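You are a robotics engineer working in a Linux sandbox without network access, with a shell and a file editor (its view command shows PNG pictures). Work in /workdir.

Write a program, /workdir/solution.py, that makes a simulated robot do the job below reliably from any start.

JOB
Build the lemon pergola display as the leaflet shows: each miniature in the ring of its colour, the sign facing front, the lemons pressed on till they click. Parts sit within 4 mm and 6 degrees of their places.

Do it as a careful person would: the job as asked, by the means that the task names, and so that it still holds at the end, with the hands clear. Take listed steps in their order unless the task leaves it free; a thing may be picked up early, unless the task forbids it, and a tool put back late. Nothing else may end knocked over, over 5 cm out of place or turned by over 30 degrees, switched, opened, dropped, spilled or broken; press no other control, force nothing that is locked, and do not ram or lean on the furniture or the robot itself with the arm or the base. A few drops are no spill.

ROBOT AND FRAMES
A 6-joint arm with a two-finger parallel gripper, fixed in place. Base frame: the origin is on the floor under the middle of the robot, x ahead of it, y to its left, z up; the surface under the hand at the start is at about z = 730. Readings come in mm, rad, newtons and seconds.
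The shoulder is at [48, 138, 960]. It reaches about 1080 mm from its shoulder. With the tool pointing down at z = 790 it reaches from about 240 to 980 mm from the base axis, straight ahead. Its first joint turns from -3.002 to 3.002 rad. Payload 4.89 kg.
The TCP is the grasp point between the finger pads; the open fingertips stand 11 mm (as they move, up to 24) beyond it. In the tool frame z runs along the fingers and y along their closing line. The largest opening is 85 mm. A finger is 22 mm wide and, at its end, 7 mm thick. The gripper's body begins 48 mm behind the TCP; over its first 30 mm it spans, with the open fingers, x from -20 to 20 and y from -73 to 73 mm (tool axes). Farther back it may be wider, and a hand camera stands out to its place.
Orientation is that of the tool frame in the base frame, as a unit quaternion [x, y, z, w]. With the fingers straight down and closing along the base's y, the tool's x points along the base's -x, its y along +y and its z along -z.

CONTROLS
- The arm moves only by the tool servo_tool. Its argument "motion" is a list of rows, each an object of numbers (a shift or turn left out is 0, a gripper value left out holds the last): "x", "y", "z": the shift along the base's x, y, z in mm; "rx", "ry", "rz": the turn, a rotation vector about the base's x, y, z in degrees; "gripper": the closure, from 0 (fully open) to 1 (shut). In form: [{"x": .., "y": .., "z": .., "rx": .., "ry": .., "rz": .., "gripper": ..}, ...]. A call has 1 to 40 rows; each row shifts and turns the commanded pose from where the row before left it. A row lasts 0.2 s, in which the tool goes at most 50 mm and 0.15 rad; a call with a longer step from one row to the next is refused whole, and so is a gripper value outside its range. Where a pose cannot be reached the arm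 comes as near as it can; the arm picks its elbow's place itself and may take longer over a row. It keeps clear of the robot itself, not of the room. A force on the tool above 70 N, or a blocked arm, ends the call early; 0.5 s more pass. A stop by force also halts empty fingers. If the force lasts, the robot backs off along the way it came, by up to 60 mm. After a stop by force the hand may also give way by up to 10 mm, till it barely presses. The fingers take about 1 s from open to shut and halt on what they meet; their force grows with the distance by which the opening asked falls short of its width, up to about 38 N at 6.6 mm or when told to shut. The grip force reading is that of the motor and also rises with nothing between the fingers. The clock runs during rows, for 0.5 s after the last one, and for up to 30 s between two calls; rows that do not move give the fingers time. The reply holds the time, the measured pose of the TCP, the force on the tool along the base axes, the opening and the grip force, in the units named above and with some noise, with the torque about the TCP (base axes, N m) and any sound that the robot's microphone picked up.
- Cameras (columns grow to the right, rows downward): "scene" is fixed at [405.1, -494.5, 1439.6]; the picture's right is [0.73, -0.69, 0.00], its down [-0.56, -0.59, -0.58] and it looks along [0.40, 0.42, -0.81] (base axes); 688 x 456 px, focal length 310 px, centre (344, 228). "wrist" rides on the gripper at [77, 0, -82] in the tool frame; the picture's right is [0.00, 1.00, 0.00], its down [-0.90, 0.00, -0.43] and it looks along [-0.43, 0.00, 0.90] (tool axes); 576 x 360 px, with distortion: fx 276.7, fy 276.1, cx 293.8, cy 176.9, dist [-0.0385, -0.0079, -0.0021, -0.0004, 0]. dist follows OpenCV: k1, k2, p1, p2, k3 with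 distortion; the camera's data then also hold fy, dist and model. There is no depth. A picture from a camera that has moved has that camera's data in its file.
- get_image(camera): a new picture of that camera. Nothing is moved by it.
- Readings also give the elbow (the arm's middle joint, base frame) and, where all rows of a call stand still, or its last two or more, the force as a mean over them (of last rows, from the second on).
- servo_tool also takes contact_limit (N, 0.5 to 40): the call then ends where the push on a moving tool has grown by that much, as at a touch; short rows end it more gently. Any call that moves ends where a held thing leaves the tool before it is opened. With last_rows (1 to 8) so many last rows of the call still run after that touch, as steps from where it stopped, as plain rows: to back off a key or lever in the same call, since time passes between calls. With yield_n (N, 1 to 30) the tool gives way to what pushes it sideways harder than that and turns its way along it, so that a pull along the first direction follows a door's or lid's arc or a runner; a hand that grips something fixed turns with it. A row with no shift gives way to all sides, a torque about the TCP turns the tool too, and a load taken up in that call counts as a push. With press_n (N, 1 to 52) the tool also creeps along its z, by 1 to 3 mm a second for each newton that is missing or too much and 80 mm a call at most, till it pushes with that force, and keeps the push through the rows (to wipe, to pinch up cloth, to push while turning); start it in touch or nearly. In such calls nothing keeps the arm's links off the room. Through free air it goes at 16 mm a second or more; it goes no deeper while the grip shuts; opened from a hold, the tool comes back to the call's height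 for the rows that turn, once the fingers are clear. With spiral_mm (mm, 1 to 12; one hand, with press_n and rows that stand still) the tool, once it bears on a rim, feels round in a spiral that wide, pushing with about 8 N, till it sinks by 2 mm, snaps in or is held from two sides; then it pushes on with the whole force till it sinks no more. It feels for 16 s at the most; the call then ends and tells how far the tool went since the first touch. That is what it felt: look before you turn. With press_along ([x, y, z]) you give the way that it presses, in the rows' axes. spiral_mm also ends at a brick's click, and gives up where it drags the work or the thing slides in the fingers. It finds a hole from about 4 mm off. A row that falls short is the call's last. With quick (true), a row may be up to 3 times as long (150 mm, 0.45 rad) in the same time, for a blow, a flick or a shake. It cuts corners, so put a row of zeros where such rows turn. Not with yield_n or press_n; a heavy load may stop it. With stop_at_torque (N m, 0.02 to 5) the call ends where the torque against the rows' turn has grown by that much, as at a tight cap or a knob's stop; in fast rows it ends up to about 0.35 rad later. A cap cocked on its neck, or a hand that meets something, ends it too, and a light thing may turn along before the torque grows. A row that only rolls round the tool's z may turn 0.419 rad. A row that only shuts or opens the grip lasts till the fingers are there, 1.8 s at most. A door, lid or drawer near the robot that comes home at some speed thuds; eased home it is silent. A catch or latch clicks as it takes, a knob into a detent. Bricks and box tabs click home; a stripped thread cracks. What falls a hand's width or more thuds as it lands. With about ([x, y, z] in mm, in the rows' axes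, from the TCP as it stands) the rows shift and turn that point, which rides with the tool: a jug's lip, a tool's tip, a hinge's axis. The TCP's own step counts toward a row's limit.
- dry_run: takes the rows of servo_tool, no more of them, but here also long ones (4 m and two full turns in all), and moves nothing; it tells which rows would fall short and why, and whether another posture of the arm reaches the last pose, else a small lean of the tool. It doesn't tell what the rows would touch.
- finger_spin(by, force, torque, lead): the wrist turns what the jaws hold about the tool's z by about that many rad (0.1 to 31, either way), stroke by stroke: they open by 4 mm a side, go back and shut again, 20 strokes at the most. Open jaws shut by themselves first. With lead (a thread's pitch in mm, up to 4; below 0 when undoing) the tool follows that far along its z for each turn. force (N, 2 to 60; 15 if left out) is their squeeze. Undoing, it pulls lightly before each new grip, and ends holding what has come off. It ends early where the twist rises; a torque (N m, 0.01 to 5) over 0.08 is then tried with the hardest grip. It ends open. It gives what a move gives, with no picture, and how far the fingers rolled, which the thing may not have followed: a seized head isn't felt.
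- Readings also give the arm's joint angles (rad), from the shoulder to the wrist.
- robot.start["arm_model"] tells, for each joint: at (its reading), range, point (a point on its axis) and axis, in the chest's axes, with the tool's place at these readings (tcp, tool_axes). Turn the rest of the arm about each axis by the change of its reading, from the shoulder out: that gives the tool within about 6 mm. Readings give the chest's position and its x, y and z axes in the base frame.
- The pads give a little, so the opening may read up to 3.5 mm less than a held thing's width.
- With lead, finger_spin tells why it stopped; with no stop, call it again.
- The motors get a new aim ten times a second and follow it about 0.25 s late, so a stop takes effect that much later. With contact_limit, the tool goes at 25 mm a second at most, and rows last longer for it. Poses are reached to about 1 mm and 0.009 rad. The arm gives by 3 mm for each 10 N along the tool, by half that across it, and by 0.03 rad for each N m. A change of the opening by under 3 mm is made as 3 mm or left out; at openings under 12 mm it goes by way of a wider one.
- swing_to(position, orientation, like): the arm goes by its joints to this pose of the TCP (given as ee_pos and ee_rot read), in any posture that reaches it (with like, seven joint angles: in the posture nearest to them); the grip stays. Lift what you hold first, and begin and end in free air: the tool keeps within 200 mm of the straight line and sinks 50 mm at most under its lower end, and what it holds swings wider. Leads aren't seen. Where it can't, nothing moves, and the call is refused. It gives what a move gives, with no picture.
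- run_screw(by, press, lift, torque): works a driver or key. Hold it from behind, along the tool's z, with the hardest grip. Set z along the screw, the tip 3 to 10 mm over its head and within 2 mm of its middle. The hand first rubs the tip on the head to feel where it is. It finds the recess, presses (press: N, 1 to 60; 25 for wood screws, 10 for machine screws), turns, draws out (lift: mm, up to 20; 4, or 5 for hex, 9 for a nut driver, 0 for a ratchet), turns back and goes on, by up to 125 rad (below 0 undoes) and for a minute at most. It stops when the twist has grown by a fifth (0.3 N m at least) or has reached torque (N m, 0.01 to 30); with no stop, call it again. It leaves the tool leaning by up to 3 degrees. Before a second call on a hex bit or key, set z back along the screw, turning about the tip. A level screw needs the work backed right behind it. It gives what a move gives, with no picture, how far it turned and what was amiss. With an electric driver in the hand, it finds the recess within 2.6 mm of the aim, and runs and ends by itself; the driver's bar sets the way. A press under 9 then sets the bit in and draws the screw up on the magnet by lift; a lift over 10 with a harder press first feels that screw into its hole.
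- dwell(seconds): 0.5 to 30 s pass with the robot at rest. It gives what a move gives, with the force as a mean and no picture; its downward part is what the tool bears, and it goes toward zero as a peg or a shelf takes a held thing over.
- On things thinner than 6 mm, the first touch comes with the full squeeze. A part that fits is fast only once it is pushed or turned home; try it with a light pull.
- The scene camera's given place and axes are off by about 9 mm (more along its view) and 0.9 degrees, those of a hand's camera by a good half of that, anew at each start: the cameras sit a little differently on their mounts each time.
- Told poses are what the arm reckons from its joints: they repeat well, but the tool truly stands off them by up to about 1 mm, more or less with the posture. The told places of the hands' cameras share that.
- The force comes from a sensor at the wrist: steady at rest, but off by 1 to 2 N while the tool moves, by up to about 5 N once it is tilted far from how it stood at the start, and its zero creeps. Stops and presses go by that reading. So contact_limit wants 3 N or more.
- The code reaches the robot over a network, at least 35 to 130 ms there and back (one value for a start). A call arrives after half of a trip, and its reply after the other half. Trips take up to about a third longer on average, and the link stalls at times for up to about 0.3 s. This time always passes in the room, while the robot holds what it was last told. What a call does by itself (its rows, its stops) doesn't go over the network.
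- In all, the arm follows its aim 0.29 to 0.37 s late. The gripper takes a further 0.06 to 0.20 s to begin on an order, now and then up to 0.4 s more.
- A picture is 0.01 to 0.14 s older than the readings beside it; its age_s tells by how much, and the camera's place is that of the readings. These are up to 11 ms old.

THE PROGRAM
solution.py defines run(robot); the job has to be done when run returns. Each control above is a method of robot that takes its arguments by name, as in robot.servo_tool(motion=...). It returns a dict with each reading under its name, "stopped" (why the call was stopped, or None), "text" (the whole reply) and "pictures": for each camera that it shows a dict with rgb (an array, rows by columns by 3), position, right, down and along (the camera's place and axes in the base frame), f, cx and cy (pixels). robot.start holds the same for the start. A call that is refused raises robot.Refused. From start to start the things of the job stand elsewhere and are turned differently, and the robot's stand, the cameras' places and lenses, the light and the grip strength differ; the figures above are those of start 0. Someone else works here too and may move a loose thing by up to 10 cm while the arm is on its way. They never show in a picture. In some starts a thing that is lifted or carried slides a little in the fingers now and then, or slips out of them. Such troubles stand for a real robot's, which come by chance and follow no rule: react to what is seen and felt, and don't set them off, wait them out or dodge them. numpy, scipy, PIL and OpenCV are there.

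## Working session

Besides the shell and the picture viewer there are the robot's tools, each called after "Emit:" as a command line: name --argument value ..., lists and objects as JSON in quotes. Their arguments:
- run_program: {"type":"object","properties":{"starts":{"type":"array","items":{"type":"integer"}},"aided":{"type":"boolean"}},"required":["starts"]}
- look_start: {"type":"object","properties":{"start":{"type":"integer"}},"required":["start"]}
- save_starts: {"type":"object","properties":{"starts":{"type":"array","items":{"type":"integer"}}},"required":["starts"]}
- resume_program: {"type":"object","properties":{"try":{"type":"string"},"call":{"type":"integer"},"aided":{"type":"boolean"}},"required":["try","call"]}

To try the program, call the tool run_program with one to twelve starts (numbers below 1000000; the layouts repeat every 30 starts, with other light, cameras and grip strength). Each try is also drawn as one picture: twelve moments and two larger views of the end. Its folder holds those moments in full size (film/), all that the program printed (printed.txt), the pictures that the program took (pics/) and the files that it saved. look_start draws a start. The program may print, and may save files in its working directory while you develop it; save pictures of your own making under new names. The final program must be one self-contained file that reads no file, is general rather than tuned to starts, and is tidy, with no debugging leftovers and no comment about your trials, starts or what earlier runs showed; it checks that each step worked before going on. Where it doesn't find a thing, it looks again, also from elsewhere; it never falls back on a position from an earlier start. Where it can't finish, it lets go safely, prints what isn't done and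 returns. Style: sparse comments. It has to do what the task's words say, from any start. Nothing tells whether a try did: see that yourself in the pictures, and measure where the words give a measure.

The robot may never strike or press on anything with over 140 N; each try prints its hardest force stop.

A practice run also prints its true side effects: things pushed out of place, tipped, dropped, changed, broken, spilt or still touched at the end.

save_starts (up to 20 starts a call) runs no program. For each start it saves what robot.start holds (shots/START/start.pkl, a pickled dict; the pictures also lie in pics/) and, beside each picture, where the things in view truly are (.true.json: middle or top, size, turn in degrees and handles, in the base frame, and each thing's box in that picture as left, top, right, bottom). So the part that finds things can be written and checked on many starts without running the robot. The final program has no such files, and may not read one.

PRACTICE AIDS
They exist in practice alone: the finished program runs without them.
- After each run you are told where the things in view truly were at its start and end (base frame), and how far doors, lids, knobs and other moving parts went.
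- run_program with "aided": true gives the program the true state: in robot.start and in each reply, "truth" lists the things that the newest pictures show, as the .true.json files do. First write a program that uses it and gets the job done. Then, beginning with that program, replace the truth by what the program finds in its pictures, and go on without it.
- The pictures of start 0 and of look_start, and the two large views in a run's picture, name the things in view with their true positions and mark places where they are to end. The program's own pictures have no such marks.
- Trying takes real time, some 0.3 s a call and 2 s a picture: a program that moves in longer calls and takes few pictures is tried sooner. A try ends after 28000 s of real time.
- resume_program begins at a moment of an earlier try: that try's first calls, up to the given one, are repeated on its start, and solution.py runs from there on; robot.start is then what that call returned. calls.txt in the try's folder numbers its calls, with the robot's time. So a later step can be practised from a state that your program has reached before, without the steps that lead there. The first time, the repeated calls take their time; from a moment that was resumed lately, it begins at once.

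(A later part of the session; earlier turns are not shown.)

```bash
cd /workdir && sed -n 520,660p src/h_build.py; cat src/z_dev.py
```

```text
        boxes = self.obstacles(*self.loose)
        for thing in self.loose:
            later = self.effort(thing, boxes + self.to_come(thing))
            if later > 15 or (later > 8 and self.effort(thing, boxes) < later - 5):
                note('hemmed in', thing, thing.middle, later)  # DEV
                if not self.lying_on(thing) and self.staging(thing, site):
                    return thing
        return None

    def rearrange(self, thing, site, views):
        """Moves a part that can't go straight to its place, or else one that is in its way."""
        for other in self.lying_on(thing) or [thing] + self.neighbours(thing, 40)[:3]:
            if other is not thing or self.view is not views[-1]:
                views = self.inspect(other)
            plan = self.staging(other, site)
            if plan:
                _, hold, pick, place = plan
                note('stage', other, plan[0], 'tilts', angle(pick[:3, 2], -Z), angle(place[:3, 2], -Z), 'open', hold.opening, hold.tool[:3, 3], 'to', place[:3, 3])  # DEV
                self.pick(other, hold, pick, views)
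                return self.set_down(place @ inv(hold.tool))
        raise Trouble(f"the {thing} can't be taken")

    def gauge(self, site):
        """Measures anew what a site rests on, since that has some play; gives the views of each part."""
        seen, views = {}, None
        for below in site.on:
            if below.shape is POST or not views:
                views = self.look_twice(below.part if below.shape is POST else Thing(site.shape, site.pose(self.plinth.pose)))
                self.track(views)
            seen[below] = views
            if self.judge(below, views, 3.2) in ("gone", "high"):
                self.confirm(below, 3.2)
            if not below.part:
                raise Trouble(f"the {below} has come loose")
        return seen

    def true_up(self, site):
        """Measures the posts or beams under a site, and draws one that leans back into line."""
        for turns_left in (2, 1, 0):
            views = self.gauge(site)
            below = site.leaning(self.plinth.pose)
            note('gauge', (inv(self.plinth.pose)[:2, :3] @ np.subtract(*site.bearings(self.plinth.pose)).T).T.ravel(), 'STRAIGHTEN' if below else '')  # DEV
            plan = below and turns_left and self.plan(below.part, variants(below.shape, below.part.pose), 10, 0, 12)
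            if not plan:
                return
            self.seize(below.part, plan[1], plan[2], views[below])
            goal = nearest_variant(below.shape, self.plinth.pose @ below.plan, self.in_hand().pose) @ inv(self.held.pose)
            goal[2, 3] = self.arm.pose[2, 3]
            self.arm.go(goal, 1.5, contact_limit=8)
            self.arm.creep(goal, 15 * Z)
            note('straightened', self.arm.reply['stopped'], self.arm.reply['force'])  # DEV
            below.part = self.release()

    def advance(self, site):
        """Fills a site, or prepares for that."""
        thing = self.urgent(site)
        if thing:
            return self.rearrange(thing, site, self.inspect(thing))
        if site.on:
            self.true_up(site)
        thing = self.choose(site)
        views = self.inspect(thing)
        plan = self.direct(thing, site)
        if plan is None:
            return self.rearrange(thing, site, views)
        _, hold, pick, place = plan
        note('plan', plan[0], 'tilts', angle(pick[:3, 2], -Z), angle(place[:3, 2], -Z), 'open', hold.opening, hold.tool[:3, 3])  # DEV
        self.pick(thing, hold, pick, views)
        clicks = self.arm.clicks
        self.put(site, place)
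        site.part, site.clicked = self.release(), site.shape is LEMON and self.arm.clicks > clicks
        self.confirm(site)

    def let_go(self):
        """Puts a part that is still in the fingers back where it came from, or else on a bare spot."""
        if self.holding():
            level = placed(settled(Thing(self.held.shape, self.origin)).pose, 0)
            for goal in [self.origin] + self.free_places(self.in_hand(), level)[:12]:
                with suppress(Trouble):
                    return self.set_down(goal)
            if self.holding():
                self.arm.push(4, 400)
                self.loose.append(self.release())
        self.held = None

    def build(self):
        """Works until all sites are filled and looked over, or one step has failed too often."""
        tries, lost = Counter(), False
        while True:
            site = next((site for site in self.sites if not site.part), None)
            tries[site] += 1
            if tries[site] > (12 if site else 3):
                return
            try:
                if lost:
                    self.let_go()
                    self.survey()
                    lost = False
                checkpoint(self)  # DEV
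                self.hold = None
                if site:
                    self.advance(site)
                else:
                    self.review()
                    if not self.wanted():
                        return
            except Trouble as trouble:
                note('TROUBLE', trouble); self.troubles += 1  # DEV
                if self.troubles > MAX_TROUBLES: return  # DEV
                self.trouble, lost = trouble, True
                self.failed[self.hold] += 1

    def stand_back(self):
        with suppress(Trouble):
            self.let_go()
            self.travel(placed(downward(), apply(self.fixtures[0].pose, (20, 60, 330))), 85)


def run(robot):
    builder = Builder(robot)
    builder.troubles = 0  # DEV
    try:
        builder.settle_in()
    except Trouble as trouble:
        print(f"Nothing is built: {trouble}.")
        return
    builder.build()
    builder.stand_back()
    for site in builder.sites:
        if site.part and site.doubtful:
            print(f"Not sure: the {site} may not sit right.")
    missing = Counter(str(Thing(shape, None, colour)) for shape, colour in builder.wanted())
    if missing:
        print(f"Not placed: {', '.join(f'{count} x {name}' for name, count in missing.items())}; {builder.trouble}.")
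    else:
        print("All parts are placed.")


MAX_TROUBLES = 7  # DEV


# ------- dev harness
import pickle, time, traceback, os
LOG = []
class Proxy:
    def __init__(self, robot, calls=0):
        self.r, self.start, self.Refused, self.calls = robot, robot.start, robot.Refused, calls
    def __getattr__(self, name):
        f = getattr(self.r, name)
        def call(**k):
            out = f(**k); self.calls += 1
            if 't' in out: NOW[0] = out['t']
            for l in out['text'].split('\n'):
                if any(w in l for w in ('sound', 'heard', 'click', 'thud')) and name != 'get_image': note('SOUND', l)
            return out
        return call
NOW = [0.0]; ROBOT = [None]
def fmt(x):
    if isinstance(x, (float, np.floating)): return f'{x:.2f}'
    if isinstance(x, (np.ndarray, list, tuple)): return '[' + ' '.join(f'{v:.1f}' if isinstance(v, (float, np.floating)) and not isinstance(x, tuple) else fmt(v) for v in x) + ']'
    return str(x)
def note(*a, things=(), views=()):
    text = f'{ROBOT[0].calls:4d} {NOW[0]:6.1f} ' + ' '.join(fmt(x) for x in a)
    open('log.txt', 'a').write(text + '\n')
    if views: LOG.append((text, [(t.shape.name, t.pose.copy(), t.colour) for t in things], [v.call for v in views]))
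SHOTS = {}
def _look(self):
    picture = self.robot.get_image(camera="wrist")["pictures"]["wrist"]
    v = View(picture, self.pose, self.opening, self.mount, self.white); v.call = self.robot.calls
    SHOTS[v.call] = ({k: x for k, x in picture.items() if k != 'rgb'}, self.pose.copy(), self.opening)
    return v
Arm.look = _look
Arm.error = lambda self: ((self.pose - self.aim)[:3, 3], 1000 * rotvec(self.pose @ inv(self.aim)))
SH = {s.name: s for s in (PLINTH, BEAM, RAFTER, SIGN, BOTTLE, POST, LEMON, TABLE, LEAFLET, RACK_TRAY, RAIL_TRAY, DISPLAY)}
def pack(t): return t and (t.shape.name, t.pose.copy(), t.colour)
def unpack(t): return t and Thing(SH[t[0]], t[1], t[2])
CK = {}
def checkpoint(b):
    CK[ROBOT[0].calls] = dict(fixtures=[pack(t) for t in b.fixtures], loose=[pack(t) for t in b.loose], plinth=pack(b.plinth), parts=[pack(s.part) for s in b.sites],
        colours=[s.colour for s in b.sites[:5]], mount=b.arm.mount, white=b.arm.white, aim=b.arm.aim.copy(), model=b.arm.kin.__dict__.copy(), last=(b.arm.pose.copy(), b.arm.opening))
    note('--- checkpoint', sum(bool(s.part) for s in b.sites), 'cpu', time.process_time()); dump(b)
def dump(b):
    pickle.dump(dict(log=LOG, shots=SHOTS, ck=CK, mount=b.arm.mount, white=b.arm.white), open('dump.pkl', 'wb'))
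def restore(b, c):
    b.fixtures = tuple(map(unpack, c['fixtures'])); b.loose = list(map(unpack, c['loose'])); b.plinth = unpack(c['plinth'])
    b.sites = sites_in_order(c['colours'])
    for s, p in zip(b.sites, c['parts']): s.part = unpack(p); s.clicked = bool(p) and s.shape is LEMON
    b.arm.mount, b.arm.white = c['mount'], c['white']
_run = run
def run(robot):
    ROBOT[0] = robot = Proxy(robot)
    builders = []
    init, settle = Builder.__init__, Builder.settle_in
    def _init(self, r):
        if RESUME:
            c = pickle.load(open(f'/workdir/runs/{RESUME[0]}/dump.pkl', 'rb'))['ck'][RESUME[1]]
            Kinematics.__init__ = lambda k, s: k.__dict__.update(c['model'])
            if 'ee_pos' not in r.start:
                r.start = dict(r.start, ee_pos=c['last'][0][:3, 3], ee_rot=Rotation.from_matrix(c['last'][0][:3, :3]).as_quat(), gripper_width=c['last'][1])
            def _settle(self):
                restore(self, c); robot.calls = RESUME[2]; self.arm.note(robot.dwell(seconds=0.5)); self.arm.resync(); self.look()
            Builder.settle_in = _settle
        init(self, r); builders.append(self)
    Builder.__init__ = _init
    try:
        _run(robot)
    except Exception:
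        note('CRASH', traceback.format_exc()[-700:]); print(traceback.format_exc()[-200:])
    finally:
        Builder.__init__, Builder.settle_in = init, settle
        if builders: dump(builders[0])
    print('calls', robot.calls, 'cpu', round(time.process_time()))
```

```bash
cd /workdir && cat src/f_plan.py src/g_bench.py
```

```text
# ---------------------------------------------------------------- holds and places

class Hold:
    """A way to hold a part: the fingertips reach depth past the point, the pads are width apart."""

    def __init__(self, cost, point, R, depth, width, spare):
        self.cost, self.width, self.opening = cost, width, round(width + spare)
        self.tool = placed(R, np.add(point, (depth - fingertip(width)) * R[:3, 2]))


@lru_cache(maxsize=None)
def holds_for(shape, quarter=0):
    """The holds for a part, best first; a bar may lie some quarter turns from upright."""
    if shape is SIGN and quarter == 2:
        return sorted(holds_for(SIGN, 1) + holds_for(SIGN, 3), key=lambda hold: hold.cost)
    holds = []
    for (spare, extra), pitch in product(((14, 0), (7, 3)), range(-135, 136, 15)):
        cost, R, slant = extra + abs(pitch) / 15, downward(0, pitch), np.radians(abs(pitch))
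        if shape is BOTTLE:
            if abs(pitch) <= 60:
                holds.append(Hold(cost, (0, 0, 95), R, 14 - abs(pitch) / 8, 17.7, spare))
            if abs(pitch) >= 30:
                holds.append(Hold(cost - 0.5, (0, 0, 48), R, 7, 30, spare))
        elif shape is POST:
            if abs(pitch) <= 60:
                holds.append(Hold(cost, (0, 0, 138), R, 17, 13.5, spare))
            if abs(pitch) >= 30:
                holds.append(Hold(cost, (0, 0, 100), R, (4.8 - 11 * abs(np.cos(slant))) / np.sin(slant), 13.5, spare))
        elif shape is LEMON:
            holds.append(Hold(extra + abs(pitch) / 60 + 0.7 * (pitch < 0), (0, 0, 20), R, 7, 29.8, spare))
        elif abs(pitch) <= 45:
            lying = shift(*shape.middle) @ turn(X, -90 * quarter)
            width, height = shape.size[1:][::(-1) ** quarter]
            ends = [x for x in (52, -52, 70, -70, 110, -110) if abs(x) < shape.size[0] / 2 - 12]
            for x, side, shallow in product([0, 12, -12, 25, -25, 45, -45] + ends, (0, 180), (0, 3.5, 6)):
                low = max(min(2.2, height - 5) - height / 2, height / 2 - 13.4) + shallow
                point = (x * np.cos(np.radians(side)), 0, low + 11 * np.sin(slant))
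                best = -12 if shape is RAFTER else 0
                if low < height / 2 - 3:
                    holds.append(Hold(cost + abs(x - best) / 20 + shallow / 2, apply(lying, point),
                                      lying @ turn(Z, side) @ R, 0, width, spare))
    if shape is LEMON:
        # Skewed holds serve only to fetch a lemon out of a corner.
        for skew, pitch in product(range(0, 360, 15), range(-30, 31, 15)):
            R = downward(0, 90) @ turn(Z, skew) @ turn(Y, pitch)
            cost = 16 + abs(pitch) / 15 + 2 * abs(np.sin(np.radians(2 * skew)))
            holds.append(Hold(cost, shape.middle, R, 4.5, np.ptp(shape.skin @ R[:3, 1]), 9))
    holds = [hold for hold in holds if gap(shape.boxes, apply(hold.tool, hand_skin(85)[2][0])) > 5]
    return sorted(holds, key=lambda hold: hold.cost)


def on_end(thing):
    return isinstance(thing.shape, Block) and abs(thing.pose[2, 0]) > 0.9


def quarter_of(thing):
    """How many quarter turns about its length a flat-faced part lies from upright."""
    if isinstance(thing.shape, Turned) or on_end(thing):
        return 0
    return round(heading(thing.pose[2, 2:0:-1]) / 90) % 4


def rolled(shape, T, degrees):
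    return T @ shift(*shape.middle) @ turn(X, degrees) @ shift(*-shape.middle)


def settled(thing):
    """The thing once it has tipped onto its nearest face."""
    shape, T = thing.shape, thing.pose
    if isinstance(shape, Block) and not on_end(thing):
        flat = rolled(shape, T, 90 * quarter_of(thing) - heading(T[2, 2:0:-1]))
        T = shift(z=apply(T, shape.skin)[:, 2].min() - apply(flat, shape.skin)[:, 2].min()) @ flat
    return Thing(shape, T, thing.colour)


def variants(shape, T):
    """The poses in which a part looks the same as at T."""
    if isinstance(shape, Turned):
        level = heading(T[2, :2]) if abs(T[2, 2]) < 0.9 else 0
        return [T @ turn(Z, level + a) for a in range(0, 360, 15)]
    return [T] if shape is SIGN else [T, T @ turn(Z, 180)]


def nearest_variant(shape, T, like):
    if isinstance(shape, Turned):
        return placed(swing(like[:3, 2], T[:3, 2]) @ like, T[:3, 3])
    return min(variants(shape, T), key=lambda V: norm(rotvec(V @ inv(like))))


class Site:
    """A place in the display: its part, its pose on the plinth, how far the part sinks in, and what it rests on."""

    def __init__(self, shape, x, y, z, sink, colour=None, on=(), yaw=0):
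        self.shape, self.colour, self.sink, self.on = shape, colour, sink, on
        self.kind, self.plan, self.part = (shape, colour), shift(x, y, z) @ turn(Z, yaw), None
        self.clicked = self.doubtful = False

    def bearings(self, plinth):
        """The points on which the part rests: where they are, and where they should be."""
        pairs = []
        for site in self.on:
            nominal, actual, point = plinth @ site.plan, site.part.pose, (0, 0, 180)
            if site.shape is BEAM:
                actual, point = nearest_variant(BEAM, actual, nominal), (self.plan[0, 3], 0, 0)
            pairs.append((apply(actual, point), apply(nominal, point)))
        return np.swapaxes(pairs, 0, 1)

    def pose(self, plinth):
        """Where the part belongs, given how the parts under it really stand."""
        T = plinth @ self.plan
        if not self.on:
            return T
        points = self.bearings(plinth)[0]
        R = turn(Z, heading(points[1] - points[0])) if len(points) == 2 else T
        return placed(R, np.r_[points.mean(0)[:2], T[2, 3]])

    def leaning(self, plinth):
        """The site under this one whose part stands too far out of line, or None."""
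        actual, nominal = self.bearings(plinth)[..., :2]
        leans, spread = norm(actual - nominal, axis=1), norm(actual[-1] - actual[0]) - norm(nominal[-1] - nominal[0])
        play = 2.2 if self.shape is BEAM else 1.3
        return self.on[leans.argmax()] if abs(spread) > play or leans.max() > play + 1.3 else None

    def __str__(self):
        x, y = self.plan[:2, 3]
        return f"{Thing(self.shape, self.plan, self.colour)} at ({x:.0f}, {y:.0f}) on the plinth"


POST_SINK, SIGN_SINK, LEMON_SINK = 22.0, 10.0, 12.7


def sites_in_order(colours):
    """The places of all parts, in the order of the leaflet."""
    shoulder = 157.2 - POST_SINK
    bottles = [Site(BOTTLE, x, y, -8, 8, colour) for (x, y), colour in zip(RINGS, colours)]
    posts = [Site(POST, x, y, -POST_SINK, POST_SINK) for x, y in HOLES]
    beams = [Site(BEAM, 0, HOLES[k][1], shoulder + 7.8, 30, on=posts[k:k + 2]) for k in (0, 2)]
    rafters = [Site(RAFTER, x, 0, shoulder + 11.9, 12, on=beams, yaw=90) for x in NOTCHES]
    lemons = [Site(LEMON, x, y, 186 - POST_SINK - LEMON_SINK, LEMON_SINK, on=[beams[y > 0]]) for x, y in HOLES]
    return bottles + [Site(SIGN, 0, SLOT_Y, -SIGN_SINK, SIGN_SINK)] + posts + beams + rafters + lemons


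# ---------------------------------------------------------------- moving and looking

# Spots to look at from high above, counted from the plinth, and how far to lean.
SWEEP = [(-40, -200, 12), (-40, -370, 12), (150, -380, 28), (150, -200, 28), (170, 30, 32), (140, 230, 28),
         (140, 420, 28), (-60, 420, 12), (-60, 230, 12)]
SWEEP_JOGS = np.array([(0, 0, 0), (30, 45, 8), (-30, -25, -5)])
BACK_SWEEP = [(280, 440, 42), (260, 220, 40), (260, 0, 40), (280, -220, 40), (280, -400, 42)]


class Bench:
    """What is known of the bench, and the ways to move and look about on it."""

    def __init__(self, robot):
        self.arm = Arm(robot)
        self.fixtures, self.loose, self.sites, self.misses, self.snags = (), [], [], [], []
        self.plinth = self.held = self.hold = self.origin = self.view = None
        self.sweeps, self.failed = 0, Counter()

    def built(self):
        return [self.plinth] + [site.part for site in self.sites if site.part]

    def standing(self, *without):
        """The boxes of all things on the table."""
        return boxes_of(t for t in [*self.fixtures[1:], *self.built(), *self.loose] if t not in without)

    def obstacles(self, *without):
        table, leaflet = self.fixtures[:2]
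        room = table.boxes + moved(table.pose, ROOM) + moved(shift(*self.arm.kin.base), STAND)
        return self.standing(*without) + room + [(B, half + 8) for B, half in leaflet.boxes]

    def clearance(self, T, opening, boxes, load=None):
        """The room around the arm, the hand and its load at a pose; below zero where it can't be taken."""
        q = self.arm.kin.solve(T)
        if q is None:
            return -99.0
        centres, radii = self.arm.kin.spheres(q)
        body = apply(T, hand_skin(85)[2][0][::7])
        room = min((distances(boxes, centres) - radii).min() - 10,
                   (norm(body[:, None] - centres[:9], axis=2) - radii[:9]).min() + 10)
        for points, margin in hand_skin(round(opening)) + ([] if load is None else [(load, 0)]):
            if room > 0:
                room = min(room, gap(boxes, apply(T, points)) - margin)
        return room

    def load(self):
        return self.held and apply(self.held.pose, self.held.shape.skin[::3])

    def raised(self, T, z):
        """The pose lifted to z, and drawn in towards the shoulder as far as the reach needs."""
        T = placed(T, np.r_[T[:2, 3], max(z, T[2, 3])])
        inward = unit((self.arm.kin.base - T[:3, 3]) * [1, 1, 0])
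        poses = (shift(*inward * d) @ T for d in range(0, 330, 15))
        return next((P for P in poses if self.arm.kin.solve(shift(*-8 * inward) @ P) is not None), T)

    def routes(self, start, goal):
        """Ways to try, as lists of stops: straight, low, over the top, and with a swing aside at either end."""
        def aside(T, way):
            pan, inward = [(0, 0), (12, 0), (0, 0.1), (-12, 0)][way]
            P = shift(*base) @ turn(Z, pan) @ shift(*-base - inward * (T[:3, 3] - base) * [1, 1, 0]) @ T
            return self.raised(P, T[2, 3] + 30) if way else T

        def clear(T):
            """The height at which the tool and its load pass over all loose parts, wherever these may be by now."""
            hang = 25 if self.held is None else T[2, 3] - apply(T, self.load())[:, 2].min()
            return max(apply(t.pose, t.shape.skin)[:, 2].max() for t in [*self.loose, *self.fixtures[2:]]) + hang + 20

        base, length = self.arm.kin.base, norm((goal - start)[:2, 3])
        top = max(start[2, 3], goal[2, 3], clear(start) * (length > 200))
        if top < min(start[2, 3], goal[2, 3]) + 60 or length <= 200:
            yield [goal]
        elif self.held and max(start[2, 3], clear(start)) < goal[2, 3] - 60:
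            # A load is carried no higher than it has to be.
            direct = self.arm.path(start, goal, 30)
            for short in (120, 190, 260):
                if short < length - 60:
                    T = min(direct, key=lambda P: abs(norm((goal - P)[:2, 3]) - short))
                    foot = placed(T, np.r_[T[:2, 3], max(start[2, 3], clear(T) + 8)])
                    yield [self.raised(start, clear(start) + 8), foot, self.raised(foot, top + 10), goal]
        for asides in [(0, 0), (0, 1), (1, 0), (1, 1), (2, 0), (0, 2), (3, 0), (0, 3)]:
            out, back = map(aside, (start, goal), asides)
            for z in top + np.array([0, 40, 90, 150, 220]):
                a, b = self.raised(out, z), self.raised(back, z)
                yield [out, a, b, back, goal]
                inner = self.raised(placed(downward(), self.plinth.pose[:3, 3] * [0.6, 1, 1]), z)
                yield [out, a, inner, b, back, goal]

    def travel(self, goal, opening=None):
        """Takes the hand to a pose by a way that is clear of everything known."""
        start, boxes, load = self.arm.aim, self.obstacles(), self.load()
        width = max(self.arm.opening, opening or 0)
        ends = [(T, self.clearance(T, width, boxes, load)) for T in (start, goal)]
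        if ends[1][1] < -4:
            raise Trouble("there is no room for the hand")
        legs = {}

        def spare(poses):
            """How much of the room that it should have a way keeps."""
            joints = [self.arm.kin.solve(T) for T in poses]
            if any(q is None for q in joints[1:]):
                return 0
            if np.abs(np.diff([q for q in joints if q is not None], axis=0)).max(initial=0) > 0.7:
                return 0
            least = 1
            for T in poses[1:]:
                need = min([22] + [min(room - 2, 5) + 0.12 * (norm((T - E)[:2, 3]) + 80 * norm(rotvec(T @ inv(E))))
                                   for E, room in ends])
                least = min(least, 1 - (need - self.clearance(T, width, boxes, load)) / max(need, 1))
                if least < 0.3:
                    break
            return least

        def leg(a, b):
            key = a.tobytes() + b.tobytes()
            if key not in legs:
                poses = self.arm.path(a, b, 30 if self.held else 40)
                legs[key] = spare([a] + poses), poses + [b] * 2
            return legs[key]

        for care in (1, 0.6, 0.3):
            for stops in self.routes(start, goal):
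                pairs = [(a, b) for a, b in zip([start] + stops, stops) if not np.allclose(a, b, atol=1e-3)]
                if all(leg(a, b)[0] >= care for a, b in pairs):
                    if care < 1: note('tight way', care)  # DEV
                    if not self.arm.send([T for a, b in pairs for T in leg(a, b)[1]][:-2], opening):
                        raise Trouble(f"the arm was stopped on its way ({self.arm.reply['stopped']})")
                    return
        raise Trouble("there is no clear way for the arm")

    def look(self):
        self.view = self.arm.look()
        return self.view

    def look_at(self, thing, earlier=(), distance=190):
        """Takes a near picture of a thing, from another side than the earlier views."""
        shape, target = thing.shape, thing.middle
        points = apply(thing.pose, shape.skin[::len(shape.skin) // 25 + 1])
        corners = apply(thing.pose, shape.middle + skin([(np.eye(4), shape.size / 2 + 6)], 999))
        now, boxes, blockers = self.arm.kin.solve(self.arm.aim), self.obstacles(), self.standing(thing)
        side = unit(np.cross(Z, thing.pose[:3, 0]))
        # Only its face tells which way up a sign has been stood.
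        unread = shape is SIGN and abs(thing.pose[2, 2]) > 0.9 and target[0] < self.fixtures[0].pose[0, 3] + 50
        camera, options = inv(self.view.tool) @ self.view.pose, []
        for yaw, pitch, aside, far in product(range(0, 360, 30), (-15, 5, 25, 45), (0, -0.5, 0.5), (1, 1.3, 1.7)):
            R = downward(yaw, pitch)
            sight = (R @ camera)[:3, :3] @ unit(np.array([aside, -0.12, 1]))
            T = placed(R, target - far * distance * sight - apply(R, camera[:3, 3]))
            q = self.arm.kin.solve(T)
            if q is not None:
                apart = min([angle(sight, target - view.eye) for view in earlier], default=90)
                facing = sight @ thing.pose[:3, 1] if unread else abs(sight @ side)
                edge_on = 6 * max(0, 0.5 - facing) if isinstance(shape, Block) else 0
                options.append((0.25 * np.abs(q - now).max() if now is not None else 0, max(0, 45 - apart) / 12,
                                1.5 * far, abs(angle(sight, -Z) - 33) / 25, 0.3 * abs(aside), edge_on, T))
        best = (np.inf, None)
        for *costs, T in sorted(options, key=lambda o: sum(o[:-1])):
            if sum(costs) >= best[0]:
                break
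            view = self.view.moved_to(T)
            cost = sum(costs) + 4 * (1 - view.sees(points, blockers).mean()) + 3 * (1 - view.sees(corners).mean())
            if cost < best[0] and self.clearance(T, 85, boxes) > 25:
                best = cost, T
        if best[1] is None:
            raise Trouble(f"the {thing} can't be looked at")
        self.travel(best[1], 85)
        return self.look()

    def look_twice(self, thing):
        first = self.look_at(thing)
        return [first, self.look_at(thing, [first])]

    def aim_at(self, target, height, lean, yaw=0):
        """A pose that looks at the target from a height, leaning more where the reach is short."""
        for more in range(0, 41, 4):
            way = yaw if more == 0 else heading(target - self.arm.kin.base) * min(1, more / 12)
            T = camera_pose(target, height / np.cos(np.radians(lean + more)), way, lean + more)
            if self.arm.kin.solve(shift(x=10) @ T) is not None:
                return T
        return None

    def fly(self, T):
        if self.fixtures:
            self.travel(T, 85)
        elif not self.arm.go(T, opening=85):
            raise Trouble("the arm was stopped on its way")

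    def sweep(self, centre, offsets):
        """Pictures of the whole bench, from high above it."""
        views = []
        for dx, dy, lean in offsets:
            T = self.aim_at(centre + [dx, dy, 0], 335, lean)
            if T is not None and (not self.fixtures or self.clearance(T, 85, self.obstacles()) > 20):
                self.fly(T)
                views.append(self.look())
        return views

    def settle_in(self):
        """Finds the plinth, calibrates the camera on it, and looks over the bench."""
        ahead = np.array([690.0, -60.0, TABLE_Z])
        for dx, dy in ((0, 0), (-60, -150), (-60, 150), (100, 0)):
            self.fly(self.aim_at(ahead + [dx, dy, 0], 420, 20))
            views = [self.look()]
            T, merit = find_plinth(views[0], TABLE_Z + PLINTH_HEIGHT)
            if merit > 0.55:
                break
        else:
            raise Trouble("the plinth is not to be seen")
        for distance, yaw, lean in ((230, 0, 8), (260, 0, 45), (220, -75, 20), (220, 75, 20)):
            P = camera_pose(T[:3, 3], distance, yaw, lean)
            if self.arm.kin.solve(P) is not None:
                self.fly(P)
                views.append(self.look())
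        self.arm.mount, T = calibrate(views, T, self.arm.mount)
        self.arm.white = np.median([sample(v.rgb, v.project(apply(T, [line((-80, 50, 0), (80, 50, 0))[0]])))[0]
                                    for v in views[1:]], (0, 1))
        self.fly(placed(downward(), np.r_[T[:2, 3] - [80, 0], T[2, 3] + 240]))
        views += self.sweep(T[:3, 3] - PLINTH_HEIGHT * Z, SWEEP)
        shown = [v for v in views if support(PLINTH, T, [v])[1] > 100]
        self.arm.mount, T = calibrate(shown, T, self.arm.mount)
        for view in views:
            view.adjust(self.arm.mount, self.arm.white)
        self.plinth = Thing(PLINTH, T)
        self.sites = sites_in_order(ring_colours(views[1:5], T))
        centre = T[:3, 3] - PLINTH_HEIGHT * Z
        try:
            self.fixtures = find_fixtures(views, centre, centre[2])
        except Trouble:
            views += self.sweep(centre, SWEEP + SWEEP_JOGS[1])
            self.fixtures = find_fixtures(views, centre, centre[2])
        self.search(views)
        note('settled', self.arm.mount[:3, 3], T[:3, 3], heading(T[:, 0]), len(self.loose), [s.colour for s in self.sites[:5]])  # DEV

    def wanted(self):
        return [site.kind for site in self.sites if not site.part]

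    def search(self, views):
        """Finds the loose parts in the views, and looks further back on the bench where some are missing."""
        self.loose = find_parts(self.wanted(), views, self.fixtures, self.built(), self.loose, self.misses)
        if len(self.loose) < len(self.wanted()):
            views += self.sweep(apply(self.fixtures[0].pose, (190, 0, 0)), BACK_SWEEP)
            self.loose = find_parts(self.wanted(), views, self.fixtures, self.built(), self.loose, self.misses)

    def survey(self):
        """Looks over the whole bench again, since things are not where they were."""
        table, old = self.fixtures[0].pose, self.plinth.pose
        self.sweeps += 1
        spots = [(0, 0, 8), (0, -90, 16), *SWEEP, (0, 90, 16)] + SWEEP_JOGS[self.sweeps % 3]
        views = self.sweep(apply(table, (190, 0, 0)), spots)
        self.shift_display(find_plinth_again(views, old, moved(inv(old), boxes_of(self.built()[1:]))))
        with suppress(Trouble):
            self.fixtures = find_fixtures(views, self.plinth.pose[:3, 3], table[2, 3], self.fixtures)
        self.search(views)
        note('surveyed', len(self.loose), len(self.wanted()), (self.plinth.pose - old)[:3, 3], things=self.loose, views=views)  # DEV

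    def shift_display(self, plinth):
        change = plinth @ inv(self.plinth.pose)
        for thing in self.built():
            thing.pose = change @ thing.pose


def ring_colours(views, plinth):
    """The colour of each ring on the plinth."""
    misses = []
    for x, y in RINGS:
        points = apply(plinth, circle(x, y, 0, 19, 24)[0])
        pixels = np.vstack([sample(v.log, v.project(points)[None])[0][v.sees(points)] for v in views])
        hue = cv2.cvtColor(np.exp(np.median(pixels, 0))[None, None], cv2.COLOR_RGB2HSV)[0, 0, 0]
        misses.append([abs((hue - TINTS[colour][0] + 180) % 360 - 180) for colour in COLOURS])
    return [COLOURS[k] for k in linear_sum_assignment(np.square(misses))[1]]
```

```bash
cd /workdir && cat src/c_view.py; grep -n "def refit" -A28 src/d_find.py; grep -n "def merit_of" -A22 src/d_find.py; cat t69.py; cat dev.py
```

```text
# ---------------------------------------------------------------- pictures

# hue, its spread, range of saturation, range of brightness (the plinth's top is 1)
TINTS = {"yellow": (54, 13, (0.42, 9), (0.3, 9)), "orange": (23, 10, (0.54, 9), (0.55, 9)),
         "green": (115, 40, (0.3, 9), (0.1, 9)), "blue": (220, 25, (0.38, 9), (0.3, 9)),
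         "red": (354, 13, (0.4, 9), (0.35, 9)), "dark": (20, 18, (0.3, 9), (0.02, 0.45)),
         "brown": (19, 13, (0.3, 9), (0.02, 0.83)), "oak": (28, 11, (0.36, 9), (0.1, 1.1)),
         "pine": (33, 8, (0.24, 0.58), (0.35, 9)), "clay": (14, 12, (0.28, 9), (0.2, 9)),
         "pale": (0, 999, (-1, 0.24), (0.3, 9)), "white": (0, 999, (-1, 0.2), (0.78, 9))}
COLOURS = ("yellow", "orange", "green", "blue", "red")


class View:
    """A picture of the hand camera, with the tool's pose and the opening when it was taken."""

    def __init__(self, picture, tool, opening, mount, white):
        self.rgb = picture["rgb"]
        axes = np.array([picture["right"], picture["down"], picture["along"]]).T
        self.told = placed(twist(np.r_[0, 0, 0, Rotation.from_matrix(axes).as_rotvec()]), picture["position"])
        self.tool, self.opening = tool, opening
        self.focal = np.array([picture["f"], picture.get("fy", picture["f"])])
        self.centre = np.array([picture["cx"], picture["cy"]]) - 0.5
        self.dist = np.array(picture.get("dist", np.zeros(5)), float)
        self.size = np.array(self.rgb.shape[1::-1])
        self.fingers = moved(tool, hand_boxes(round(opening))[:12])
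        self.smooth = cv2.GaussianBlur(self.rgb.astype(np.float32), (0, 0), 0.7)
        self.smooth *= 128 / max(np.median(self.smooth), 40)
        self.twin = None
        self.adjust(mount, white)

    def adjust(self, mount, white=None):
        if white is not None:
            balanced = cv2.GaussianBlur((self.rgb / white).astype(np.float32), (0, 0), 0.7)
            self.hsv, self.log, self.tints = cv2.cvtColor(balanced, cv2.COLOR_RGB2HSV), np.log(balanced + 0.04), {}
            self.chroma = balanced @ np.float32([[-325, -160], [600, 160], [-275, 0]])
        self.pose = self.told @ mount
        self.eye = self.pose[:3, 3]

    def moved_to(self, tool):
        """The same camera at another pose of the tool, to tell what it would see."""
        other = copy.copy(self)
        other.pose = tool @ inv(self.tool) @ self.pose
        other.eye, other.fingers = other.pose[:3, 3], moved(tool, hand_boxes(85)[:12])
        return other

    def project(self, points):
        c = (points - self.eye) @ self.pose[:3, :3]
        depth = np.maximum(c[..., 2], 1.0)
        x, y = c[..., 0] / depth, c[..., 1] / depth
        r = np.minimum(x * x + y * y, 2.5)
        k1, k2, p1, p2, k3 = self.dist
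        gain = 1 + r * (k1 + r * (k2 + r * k3))
        bent = np.stack([x * gain + 2 * p1 * x * y + p2 * (r + 2 * x * x),
                         y * gain + 2 * p2 * x * y + p1 * (r + 2 * y * y)], -1)
        return bent * self.focal + self.centre

    def rays(self, pixels):
        flat = (np.asarray(pixels, float).reshape(-1, 1, 2) - self.centre) / self.focal
        return np.c_[cv2.undistortPoints(flat, np.eye(3), self.dist)[:, 0], np.ones(len(flat))] @ self.pose[:3, :3].T

    def on_plane(self, pixels, z):
        rays = self.rays(pixels)
        return self.eye + rays * ((z - self.eye[2]) / np.minimum(rays[:, 2], -0.05))[:, None]

    def inside(self, pixels, margin=4):
        return ((pixels > margin) & (pixels < self.size - 1 - margin)).all(-1)

    def sees(self, points, blockers=()):
        return self.inside(self.project(points)) & ~hidden(self.fingers + list(blockers), points, self.eye, 1.0)

    @cached_property
    def free(self):
        """1 where the picture shows the room, 0 where it shows the fingers."""
        mask = np.ones(self.size[::-1], np.float32)
        for finger in self.fingers:
            corners = np.clip(self.project(skin([(finger[0], finger[1] + 1)], 999)), -2000, 2000)
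            cv2.fillConvexPoly(mask, cv2.convexHull(corners.astype(np.int32)), 0)
        return cv2.erode(mask, np.ones((5, 5)), borderValue=0)

    def tint(self, name):
        """How well each pixel matches a named colour, from 0 to 255."""
        if name not in self.tints:
            hue, spread, saturation, value = TINTS[name]
            h, s, v = np.moveaxis(self.hsv, 2, 0)
            margins = [(spread - np.abs((h - hue + 180) % 360 - 180)) / 5, (s - saturation[0]) / 0.1,
                       (saturation[1] - s) / 0.1, (v - value[0]) / 0.06, (value[1] - v) / 0.1]
            self.tints[name] = np.uint8(255 * np.clip(np.min(margins, 0) + 0.5, 0, 1))
        return self.tints[name]

    def normals(self, points, tangents):
        pixels = self.project(points)
        along = unit(self.project(points + 0.2 * tangents) - pixels)
        return pixels, np.stack([-along[..., 1], along[..., 0]], -1)

    def contrast(self, shape, pixels, normals, reach):
        """The colour gradient across the outline, in steps of half a pixel along the normals.

        With a twin picture, only edges count that both show at the same pixels.
        """
        steps = np.arange(-reach - 1, reach + 1.1, 0.5)
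        across = pixels[:, None] + steps[:, None] * normals[:, None]
        along = normals[:, None, ::-1] * [1, -1]
        image = self.chroma if shape is LEMON else self.smooth
        colours = sum(sample(image, across + s * along, cv2.INTER_CUBIC) for s in (-1, 0, 1)) / 3
        gradient = norm(colours[:, 2:] - colours[:, :-2], axis=2)
        if self.twin:
            gradient = np.minimum(gradient, self.twin.contrast(shape, pixels, normals, reach)[1])
        return steps[1:-1], gradient

    def edges(self, shape, points, tangents, reach):
        """The picture's edge next to each outline point: pixel, normal and weight."""
        pixels, normals = self.normals(points, tangents)
        steps, g = self.contrast(shape, pixels, normals, reach)
        peaks = (g[:, 1:-1] >= g[:, :-2]) & (g[:, 1:-1] > g[:, 2:])
        merit = peaks * np.sqrt(g[:, 1:-1]) * np.exp(-0.7 * (steps[1:-1] / reach) ** 2)
        rows, best = np.arange(len(points)), merit.argmax(1) + 1
        a, b, c = g[rows, best - 1], g[rows, best], g[rows, best + 1]
        offset = steps[best] + np.clip(0.25 * (a - c) / np.minimum(a - 2 * b + c, -1e-6), -0.5, 0.5)
        return pixels + offset[:, None] * normals, normals, peaks.any(1) * b ** 2 / (b ** 2 + 100)


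def sample(image, pixels, how=cv2.INTER_LINEAR):
    pixels = np.clip(pixels, -9, 9999).astype(np.float32)
    return cv2.remap(image, pixels[..., 0], pixels[..., 1], how)


def outline_in(view, shape, T, blockers=()):
    """The outline points of a shape at T that the view shows, in the shape's frame."""
    points, tangents = shape.outline(apply(inv(T), view.eye))
    if not len(points):
        return points, tangents
    ray = unit(apply(inv(T), view.eye) - points)
    seen = view.sees(apply(T, points), blockers) & (np.abs((ray * tangents).sum(1)) < 0.97)
    return points[seen], tangents[seen]


def calibrate(views, T, mount):
    """The camera's true seat on its mount and the plinth's pose, from views of the plinth."""
    x = np.r_[mount[:3, 3], rotvec(mount), T[:3, 3], np.radians(heading(T[:, 0]))]

    def unpack(x):
        for view in views:
            view.adjust(twist(x[:6]))
        return twist(np.r_[x[6:9], 0, 0, x[9]])

    def misfit(x):
        T = unpack(x)
        errors = [((view.project(apply(T, points)) - pixels) * normals).sum(1) * weights
                  for view, points, pixels, normals, weights in matches]
        return np.concatenate(errors + [x[:3] / 8, x[3:6] / 0.015])

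    unpack(x)
    own = [fit(PLINTH, T, [view], (8, 8, 8, 0.02, 0.02, 0.05), scan=12)[0] for view in views]
    for reach in (2, 1.5, 1.5):
        matches = []
        for view, S in zip(views, own):
            points, tangents = outline_in(view, PLINTH, S)
            matches.append((view, points, *view.edges(PLINTH, apply(S, points), tangents @ S[:3, :3].T, reach)))
        if reach == 2:
            x = least_squares(misfit, x, loss="soft_l1", x_scale="jac").x
        x = least_squares(misfit, x, loss="cauchy", f_scale=0.3, x_scale="jac").x
        own = [unpack(x)] * len(views)
    return twist(x[:6]), own[0]


def support(shape, T, views, blockers=()):
    """The share of the visible outline that lies on an edge of the pictures, and its number of points."""
    hits = []
    for view in views:
        points, tangents = outline_in(view, shape, T, blockers)
        if len(points):
            found, _, weights = view.edges(shape, apply(T, points), tangents @ T[:3, :3].T, 2)
            hits.append(weights * np.exp(-((found - view.project(apply(T, points))) ** 2).sum(1) / 1.5))
    hits = np.concatenate(hits + [np.zeros(0)])
    return hits.sum() / (len(hits) + 3), len(hits)


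def tinted(views, T, blockers, name, points, outward=None):
    """The share of a thing's points that show a colour, of those that face the cameras."""
    points, values = apply(T, points), [np.zeros(0)]
    for view in views:
        seen = view.sees(points, blockers)
        if outward is not None:
            seen &= (unit(view.eye - points) @ T[:3, :3] * outward).sum(1) > 0.1
        values.append(sample(view.tint(name), view.project(points)[None])[0][seen])
    values = np.concatenate(values)
    return values.mean() / 255 if len(values) else 0.0


def motion_of(view, points, centre, normals):
    """How far each point's picture moves along its normal for a small shift and turn about the centre."""
    pixels = view.project(points)
    by_shift = np.stack([((view.project(points + 0.1 * e) - pixels) * normals).sum(1) for e in (X, Y, Z)], 1) / 0.1
    return np.c_[by_shift, np.cross(points - centre, by_shift)]


def fit(shape, T, views, slack, scan=0.0, blockers=(), frame=None):
    """Moves a shape from T onto the pictures' edges; gives the pose and its support.

    slack is the doubt in T as three shifts and three turns (rad) in the given frame, by default
    the base's axes at the shape's origin. With scan, so many mm around T are searched first.
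    """
    F = shift(*T[:3, 3]) if frame is None else frame
    axes, slack = F[:3, :3], np.maximum(slack, 1e-5)
    to_base = np.kron(np.eye(2), axes)
    state = np.zeros(6)

    def pose():
        return F @ twist(state) @ inv(F) @ T

    def outlines():
        S = pose()
        for view in views:
            points, tangents = outline_in(view, shape, S, blockers)
            if len(points):
                yield view, apply(S, points), tangents @ S[:3, :3].T

    if scan:
        steps, tables = [], []
        for view, points, tangents in outlines():
            pixels, normals = view.normals(points, tangents)
            steps.append(motion_of(view, points, F[:3, 3], normals) @ to_base)
            g = view.contrast(shape, pixels, normals, 40)[1]
            g = ndimage.maximum_filter1d(g / (g + 15), 3, axis=1)
            tables.append(g - ndimage.uniform_filter1d(g, 21, axis=1))
        if steps:
            steps, tables = np.vstack(steps), np.vstack(tables)
            rows, rng = np.arange(len(steps)), np.random.default_rng(0)
            spread = slack * scan / slack[:3].max()
            pool = np.zeros((1, 6))
            for width, count in ((1, 4000), (0.3, 1500), (0.1, 800)):
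                trials = pool[rng.integers(len(pool), size=count)] + rng.uniform(-1, 1, (count, 6)) * spread * width
                pool = np.vstack([pool, trials])
                cells = np.clip(np.rint(2 * pool @ steps.T + 81), 0, tables.shape[1] - 1).astype(int)
                merit = tables[rows, cells].mean(1) - 0.002 * ((pool / spread) ** 2).sum(1)
                pool = pool[np.argsort(-merit)[:12]]
            state = pool[0]
    for reach in (3, 2.5, 2, 1.5, 1.5):
        rows, errors, weights = [], [], []
        for view, points, tangents in outlines():
            found, normals, weight = view.edges(shape, points, tangents, reach)
            rows.append(motion_of(view, points, apply(F, state[:3]), normals) @ to_base)
            errors.append(((found - view.project(points)) * normals).sum(1))
            weights.append(weight)
        if not rows:
            return T, 0.0
        J, errors, weights = np.vstack(rows), np.concatenate(errors), np.concatenate(weights)
        step = np.zeros(6)
        for _ in range(4):
            w = weights / (1 + ((errors - J @ step) / (reach / 3)) ** 2)
            step = np.linalg.solve(J.T @ (w[:, None] * J) + np.diag(slack ** -2.0),
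                                   J.T @ (w * errors) - state / slack ** 2)
        state = state + step
    return pose(), support(shape, pose(), views, blockers)[0]


218:def refit(thing, views, blockers=(), scan=0.0, doubt=1.0):
219-    """The thing moved onto the views' edges; doubt scales how far it may go."""
220-    shape = thing.shape
221-    if prone(thing):
222-        slack = np.r_[6, 6, 6, 0.15, 0.1, 0.1 * (shape is SIGN)] * doubt
223-    else:
224-        slack = np.r_[6, 6, 2 if shape is SIGN else 6, shape.wobble] * doubt
225-    T = fit(shape, thing.pose, views, slack, scan, blockers, placed(thing.pose, thing.middle))[0]
226-    return Thing(shape, T, thing.colour)
227-
228-
229-def jogged(thing, moves):
230-    """The thing after each of the moves, which are given in its own axes about its middle."""
231-    about = thing.pose @ shift(*thing.shape.middle)
232-    return [Thing(thing.shape, about @ move @ shift(*-thing.shape.middle), thing.colour) for move in moves]
233-
234-
235-def identify(guesses, views, blockers, scan, thorough=False):
236-    """The best of several guesses at one thing, fitted, and its merit."""
237-    def best_of(things):
238-        return max(things, key=lambda thing: merit_of(thing, views, blockers))
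239-
240-    def bettered(thing, moves, reach=0.0):
241-        return best_of([thing] + [refit(other, views, blockers, reach) for other in jogged(thing, moves)])
242-
243-    best = best_of(refit(guess, views, blockers, scan) for guess in guesses)
244-    shape = best.shape
245-    if shape is SIGN or (thorough and (isinstance(shape, Block) or (shape is POST and prone(best)))):
246-        # Long parallel edges are easily taken for one another.
196:def merit_of(thing, views, blockers):
197-    """How well the views bear out a thing: its outline's support, weighed by its colours."""
198-    shape, T = thing.shape, thing.pose
199-    bonus = sum(weight * tinted(views, T, blockers, *mark) for weight, *mark in shape.marks)
200-    patches = [SIGN_BACK, PRINTED_LEMONS] if shape is SIGN and prone(thing) else [(shape.tint or thing.colour, shape.core)]
201-    colour = max(tinted(views, T, blockers, *patch) for patch in patches)
202-    return (support(shape, T, views, blockers)[0] + bonus) * np.clip(2 * colour - 0.5, 0.1, 1)
203-
204-
205-def merit_needed(thing, fixtures):
206-    """The least merit of a true find. The floor, the trays' rails and the things at the back look like parts, too."""
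207-    shape, inland = thing.shape, thing.middle[0] - fixtures[0].pose[0, 3]
208-    needed = shape.likely + np.interp(inland - 12 * (shape is SIGN), (-6, -2, 8, 440, 560), (1, 0.1, 0, 0, 0.2))
209-    if shape is RAFTER and (distances(fixtures[3].boxes[1:], apply(thing.pose, shape.core)) < 16).mean() > 0.7:
210-        needed += 0.2
211-    return needed + 0.12 * (shape is SIGN and prone(thing))
212-
213-
214-def prone(thing):
215-    return thing.shape not in (BEAM, RAFTER) and thing.pose[2, 2] < 0.9
216-
217-
218-def refit(thing, views, blockers=(), scan=0.0, doubt=1.0):
from dev import *
import os
R=[]
for d in sorted(glob.glob('runs/0[2-9]*')):
    if not os.path.exists(d+'/dump.pkl') or '047_start55' in d: continue
    D=pickle.load(open(d+'/dump.pkl','rb'))
    for text,ths,_ in D['log']:
        if 'measure rafter' in text and float(text.split()[-1])>.42:
            z=float(text.replace(']',' ').split()[6]);R.append((round(z+55*abs(ths[0][1][2,0]),1),z,d[5:],text.split()[0]))
print(len(R),[(float(a),b,c,e) for a,b,c,e in sorted(R)[-12:]])
# swivel noise and judge on the leaning beam
for n in ('047_start47','047_start29','047_start41','047_start56'):
    r=Run(n)
    for text,ths,vs in r.entries('in hand 0 ','beam'):
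        c=int(text.split()[0]);b=r.builder(max(k for k in r.d['ck'] if k<c))
        if c+2 not in r.d['shots']: continue
        b.held=Thing(BEAM,inv(vs[1].tool)@ths[1].pose);out=[]
        for v in (vs[0],vs[1],r.view(c+2)):
            b.arm.pose=v.tool;T,m=b.fit_in_hand(v,.1,3,.06);out.append(np.degrees(rotvec(inv(v.tool)@T@inv(b.held.pose))[1]))
        print(n,c,np.array(out))
import lib
lib.note=lambda *a,**k: print(*a)
r=Run('047_start55');b=r.builder(487)
for c in ((485,487),(519,521)):
    b=r.builder(487);t0=time.time();print(b.judge(b.sites[10],[r.view(k) for k in c],3.2),b.sites[12].leaning(b.plinth.pose),time.time()-t0)
import glob,pickle,json,time
from tools import montage,load
LIB=''.join(open(f).read() for f in sorted(glob.glob('/workdir/src/[a-y]_*.py')))
open('/workdir/lib.py','w').write(LIB)
from lib import *
np.set_printoptions(suppress=True,precision=2,linewidth=200)
def oldviews(run,mount):
    out=[]
    for s in pickle.load(open(f'/workdir/runs/{run}/shots.pkl','rb')):
        if 'wrist' not in s['pictures']: continue
        r=s['state'];T=placed(twist(np.r_[0,0,0,Rotation.from_quat(r['ee_rot']).as_rotvec()]),r['ee_pos'])
        out.append(View(s['pictures']['wrist'],T,r['gripper_width'],mount,220.))
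    return out
def draw(view,items=(),k=2,mask=False,blockers=(),gamma=1):
    im=cv2.resize((255*(view.rgb/255.)**gamma).astype(np.uint8),None,fx=k,fy=k,interpolation=cv2.INTER_CUBIC)
    if mask:
        m=cv2.resize(view.free,None,fx=k,fy=k)>.5
        im[m!=ndimage.binary_erosion(m,border_value=1)]=(255,0,255)
    cols=[(0,255,0),(255,0,255),(0,255,255),(255,0,0),(0,0,255),(255,255,0)]
    for i,(sh,T) in enumerate(items):
        P,_=outline_in(view,sh,T,blockers)
        for u in view.project(apply(T,P)): cv2.circle(im,tuple(int(round(c*16)) for c in (u+.5)*k-.5),12 if k<3 else 18,cols[i%6],-1,cv2.LINE_AA,4)
    return im
def crop(view,items,pt,size=100,k=4,**kw):
    im=draw(view,items,k,**kw);u=((view.project(np.array(pt,float))+.5)*k).astype(int);s=size*k//2
    im=np.pad(im,((s+400,s+400),(s+400,s+400),(0,0)));u=np.clip(u,-400,[576*k+400,360*k+400])+400
    return im[u[1]:u[1]+2*s,u[0]:u[0]+2*s]
def survey(s,run='006'):
    S=pickle.load(open(f'/workdir/runs/{run}_start{s}/shots.pkl','rb'))
    M,P=pickle.load(open(f'/workdir/runs/{run}_start{s}/cal.pkl','rb'))
    vs=oldviews(f'{run}_start{s}',M)
    w=np.median(sample(vs[1].rgb,vs[1].project(apply(P,np.array([[[x,y,0] for x in range(-80,81,10) for y in (-35,45,60)]]))))[0],0)
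    for v in vs: v.adjust(M,w)
    truth={}
    for x in S:
        for t in x.get('truth',[]): truth[(t['name'],tuple(t['centre']))]=t
    return vs,P,list(truth.values())
def rect(v,T,w,h,res,step=10,gamma=.8):
    x,y=np.meshgrid(np.arange(-w,w,res),np.arange(h,-h,-res))
    im=sample(v.rgb,v.project(apply(T,np.stack([x,y,0*x],-1))),cv2.INTER_CUBIC);im=(255*(im/255.)**gamma).astype(np.uint8);o=im.copy()
    for x in np.arange(-(w//step)*step,w,step): cv2.line(o,(int(round((x+w)/res)),0),(int(round((x+w)/res)),im.shape[0]),(255,0,255) if x%(5*step)==0 else (0,255,255),1)
    for y in np.arange(-(h//step)*step,h,step): cv2.line(o,(0,int(round((h-y)/res))),(im.shape[1],int(round((h-y)/res))),(255,0,255) if y%(5*step)==0 else (0,255,255),1)
    return cv2.addWeighted(im,.7,o,.3,0)
SH={s.name:s for s in (PLINTH,BEAM,RAFTER,SIGN,BOTTLE,POST,LEMON,TABLE,LEAFLET,RACK_TRAY,RAIL_TRAY,DISPLAY)}
def things(s): return [Thing(SH[n],T,c) for n,T,c in pickle.load(open(f'/workdir/tmp/F{s}.pkl','rb'))]
import lib as _lib
def _note(*a,**k): pass
_lib.note=_note
class Run:
    def __init__(s,name):
        s.dir=(glob.glob(f'/workdir/runs/{name}*')or[name])[0];s.d=pickle.load(open(s.dir+'/dump.pkl','rb'));s.log=s.d['log'];s.cache={}
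    def view(s,c):
        if c not in s.cache:
            p,T,w=s.d['shots'][c];f=sorted(glob.glob(f'{s.dir}/pics/*_wrist.png'),key=lambda f:int(f.split('/')[-1].split('_')[0]))
            ks=sorted(s.d['shots']);im=cv2.imread(f[len(f)-len(ks)+ks.index(c)]) if f else np.full((360,576,3),128,np.uint8)
            s.cache[c]=View(dict(p,rgb=np.ascontiguousarray(im[...,::-1])),T,w,s.d['mount'],s.d['white']);s.cache[c].call=c
        return s.cache[c]
    def entries(s,key,name=None,lo=0,hi=1e9):
        for text,ths,calls in s.log:
            if key in text and lo<=int(text.split()[0])<=hi and (name is None or ths[0][0]==name): yield text,[Thing(SH[n],T,c) for n,T,c in ths],[s.view(c) for c in calls]
    def builder(s,call):
        c=s.d['ck'][call];b=Builder.__new__(Builder);b.arm=Arm.__new__(Arm);b.arm.kin=Kinematics.__new__(Kinematics);b.arm.kin.__dict__.update(c['model'])
        u=lambda t:t and Thing(SH[t[0]],t[1],t[2])
        b.fixtures=tuple(map(u,c['fixtures']));b.loose=list(map(u,c['loose']));b.plinth=u(c['plinth']);b.sites=sites_in_order(c['colours'])
        for x,p in zip(b.sites,c['parts']): x.part=u(p)
        b.arm.aim=b.arm.pose=c['aim'];b.arm.opening=85;b.held=None;b.failed=Counter();b.misses=[];b.snags=[];b.view=s.view(max(k for k in s.d['shots'] if k<=call+1));return b
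```

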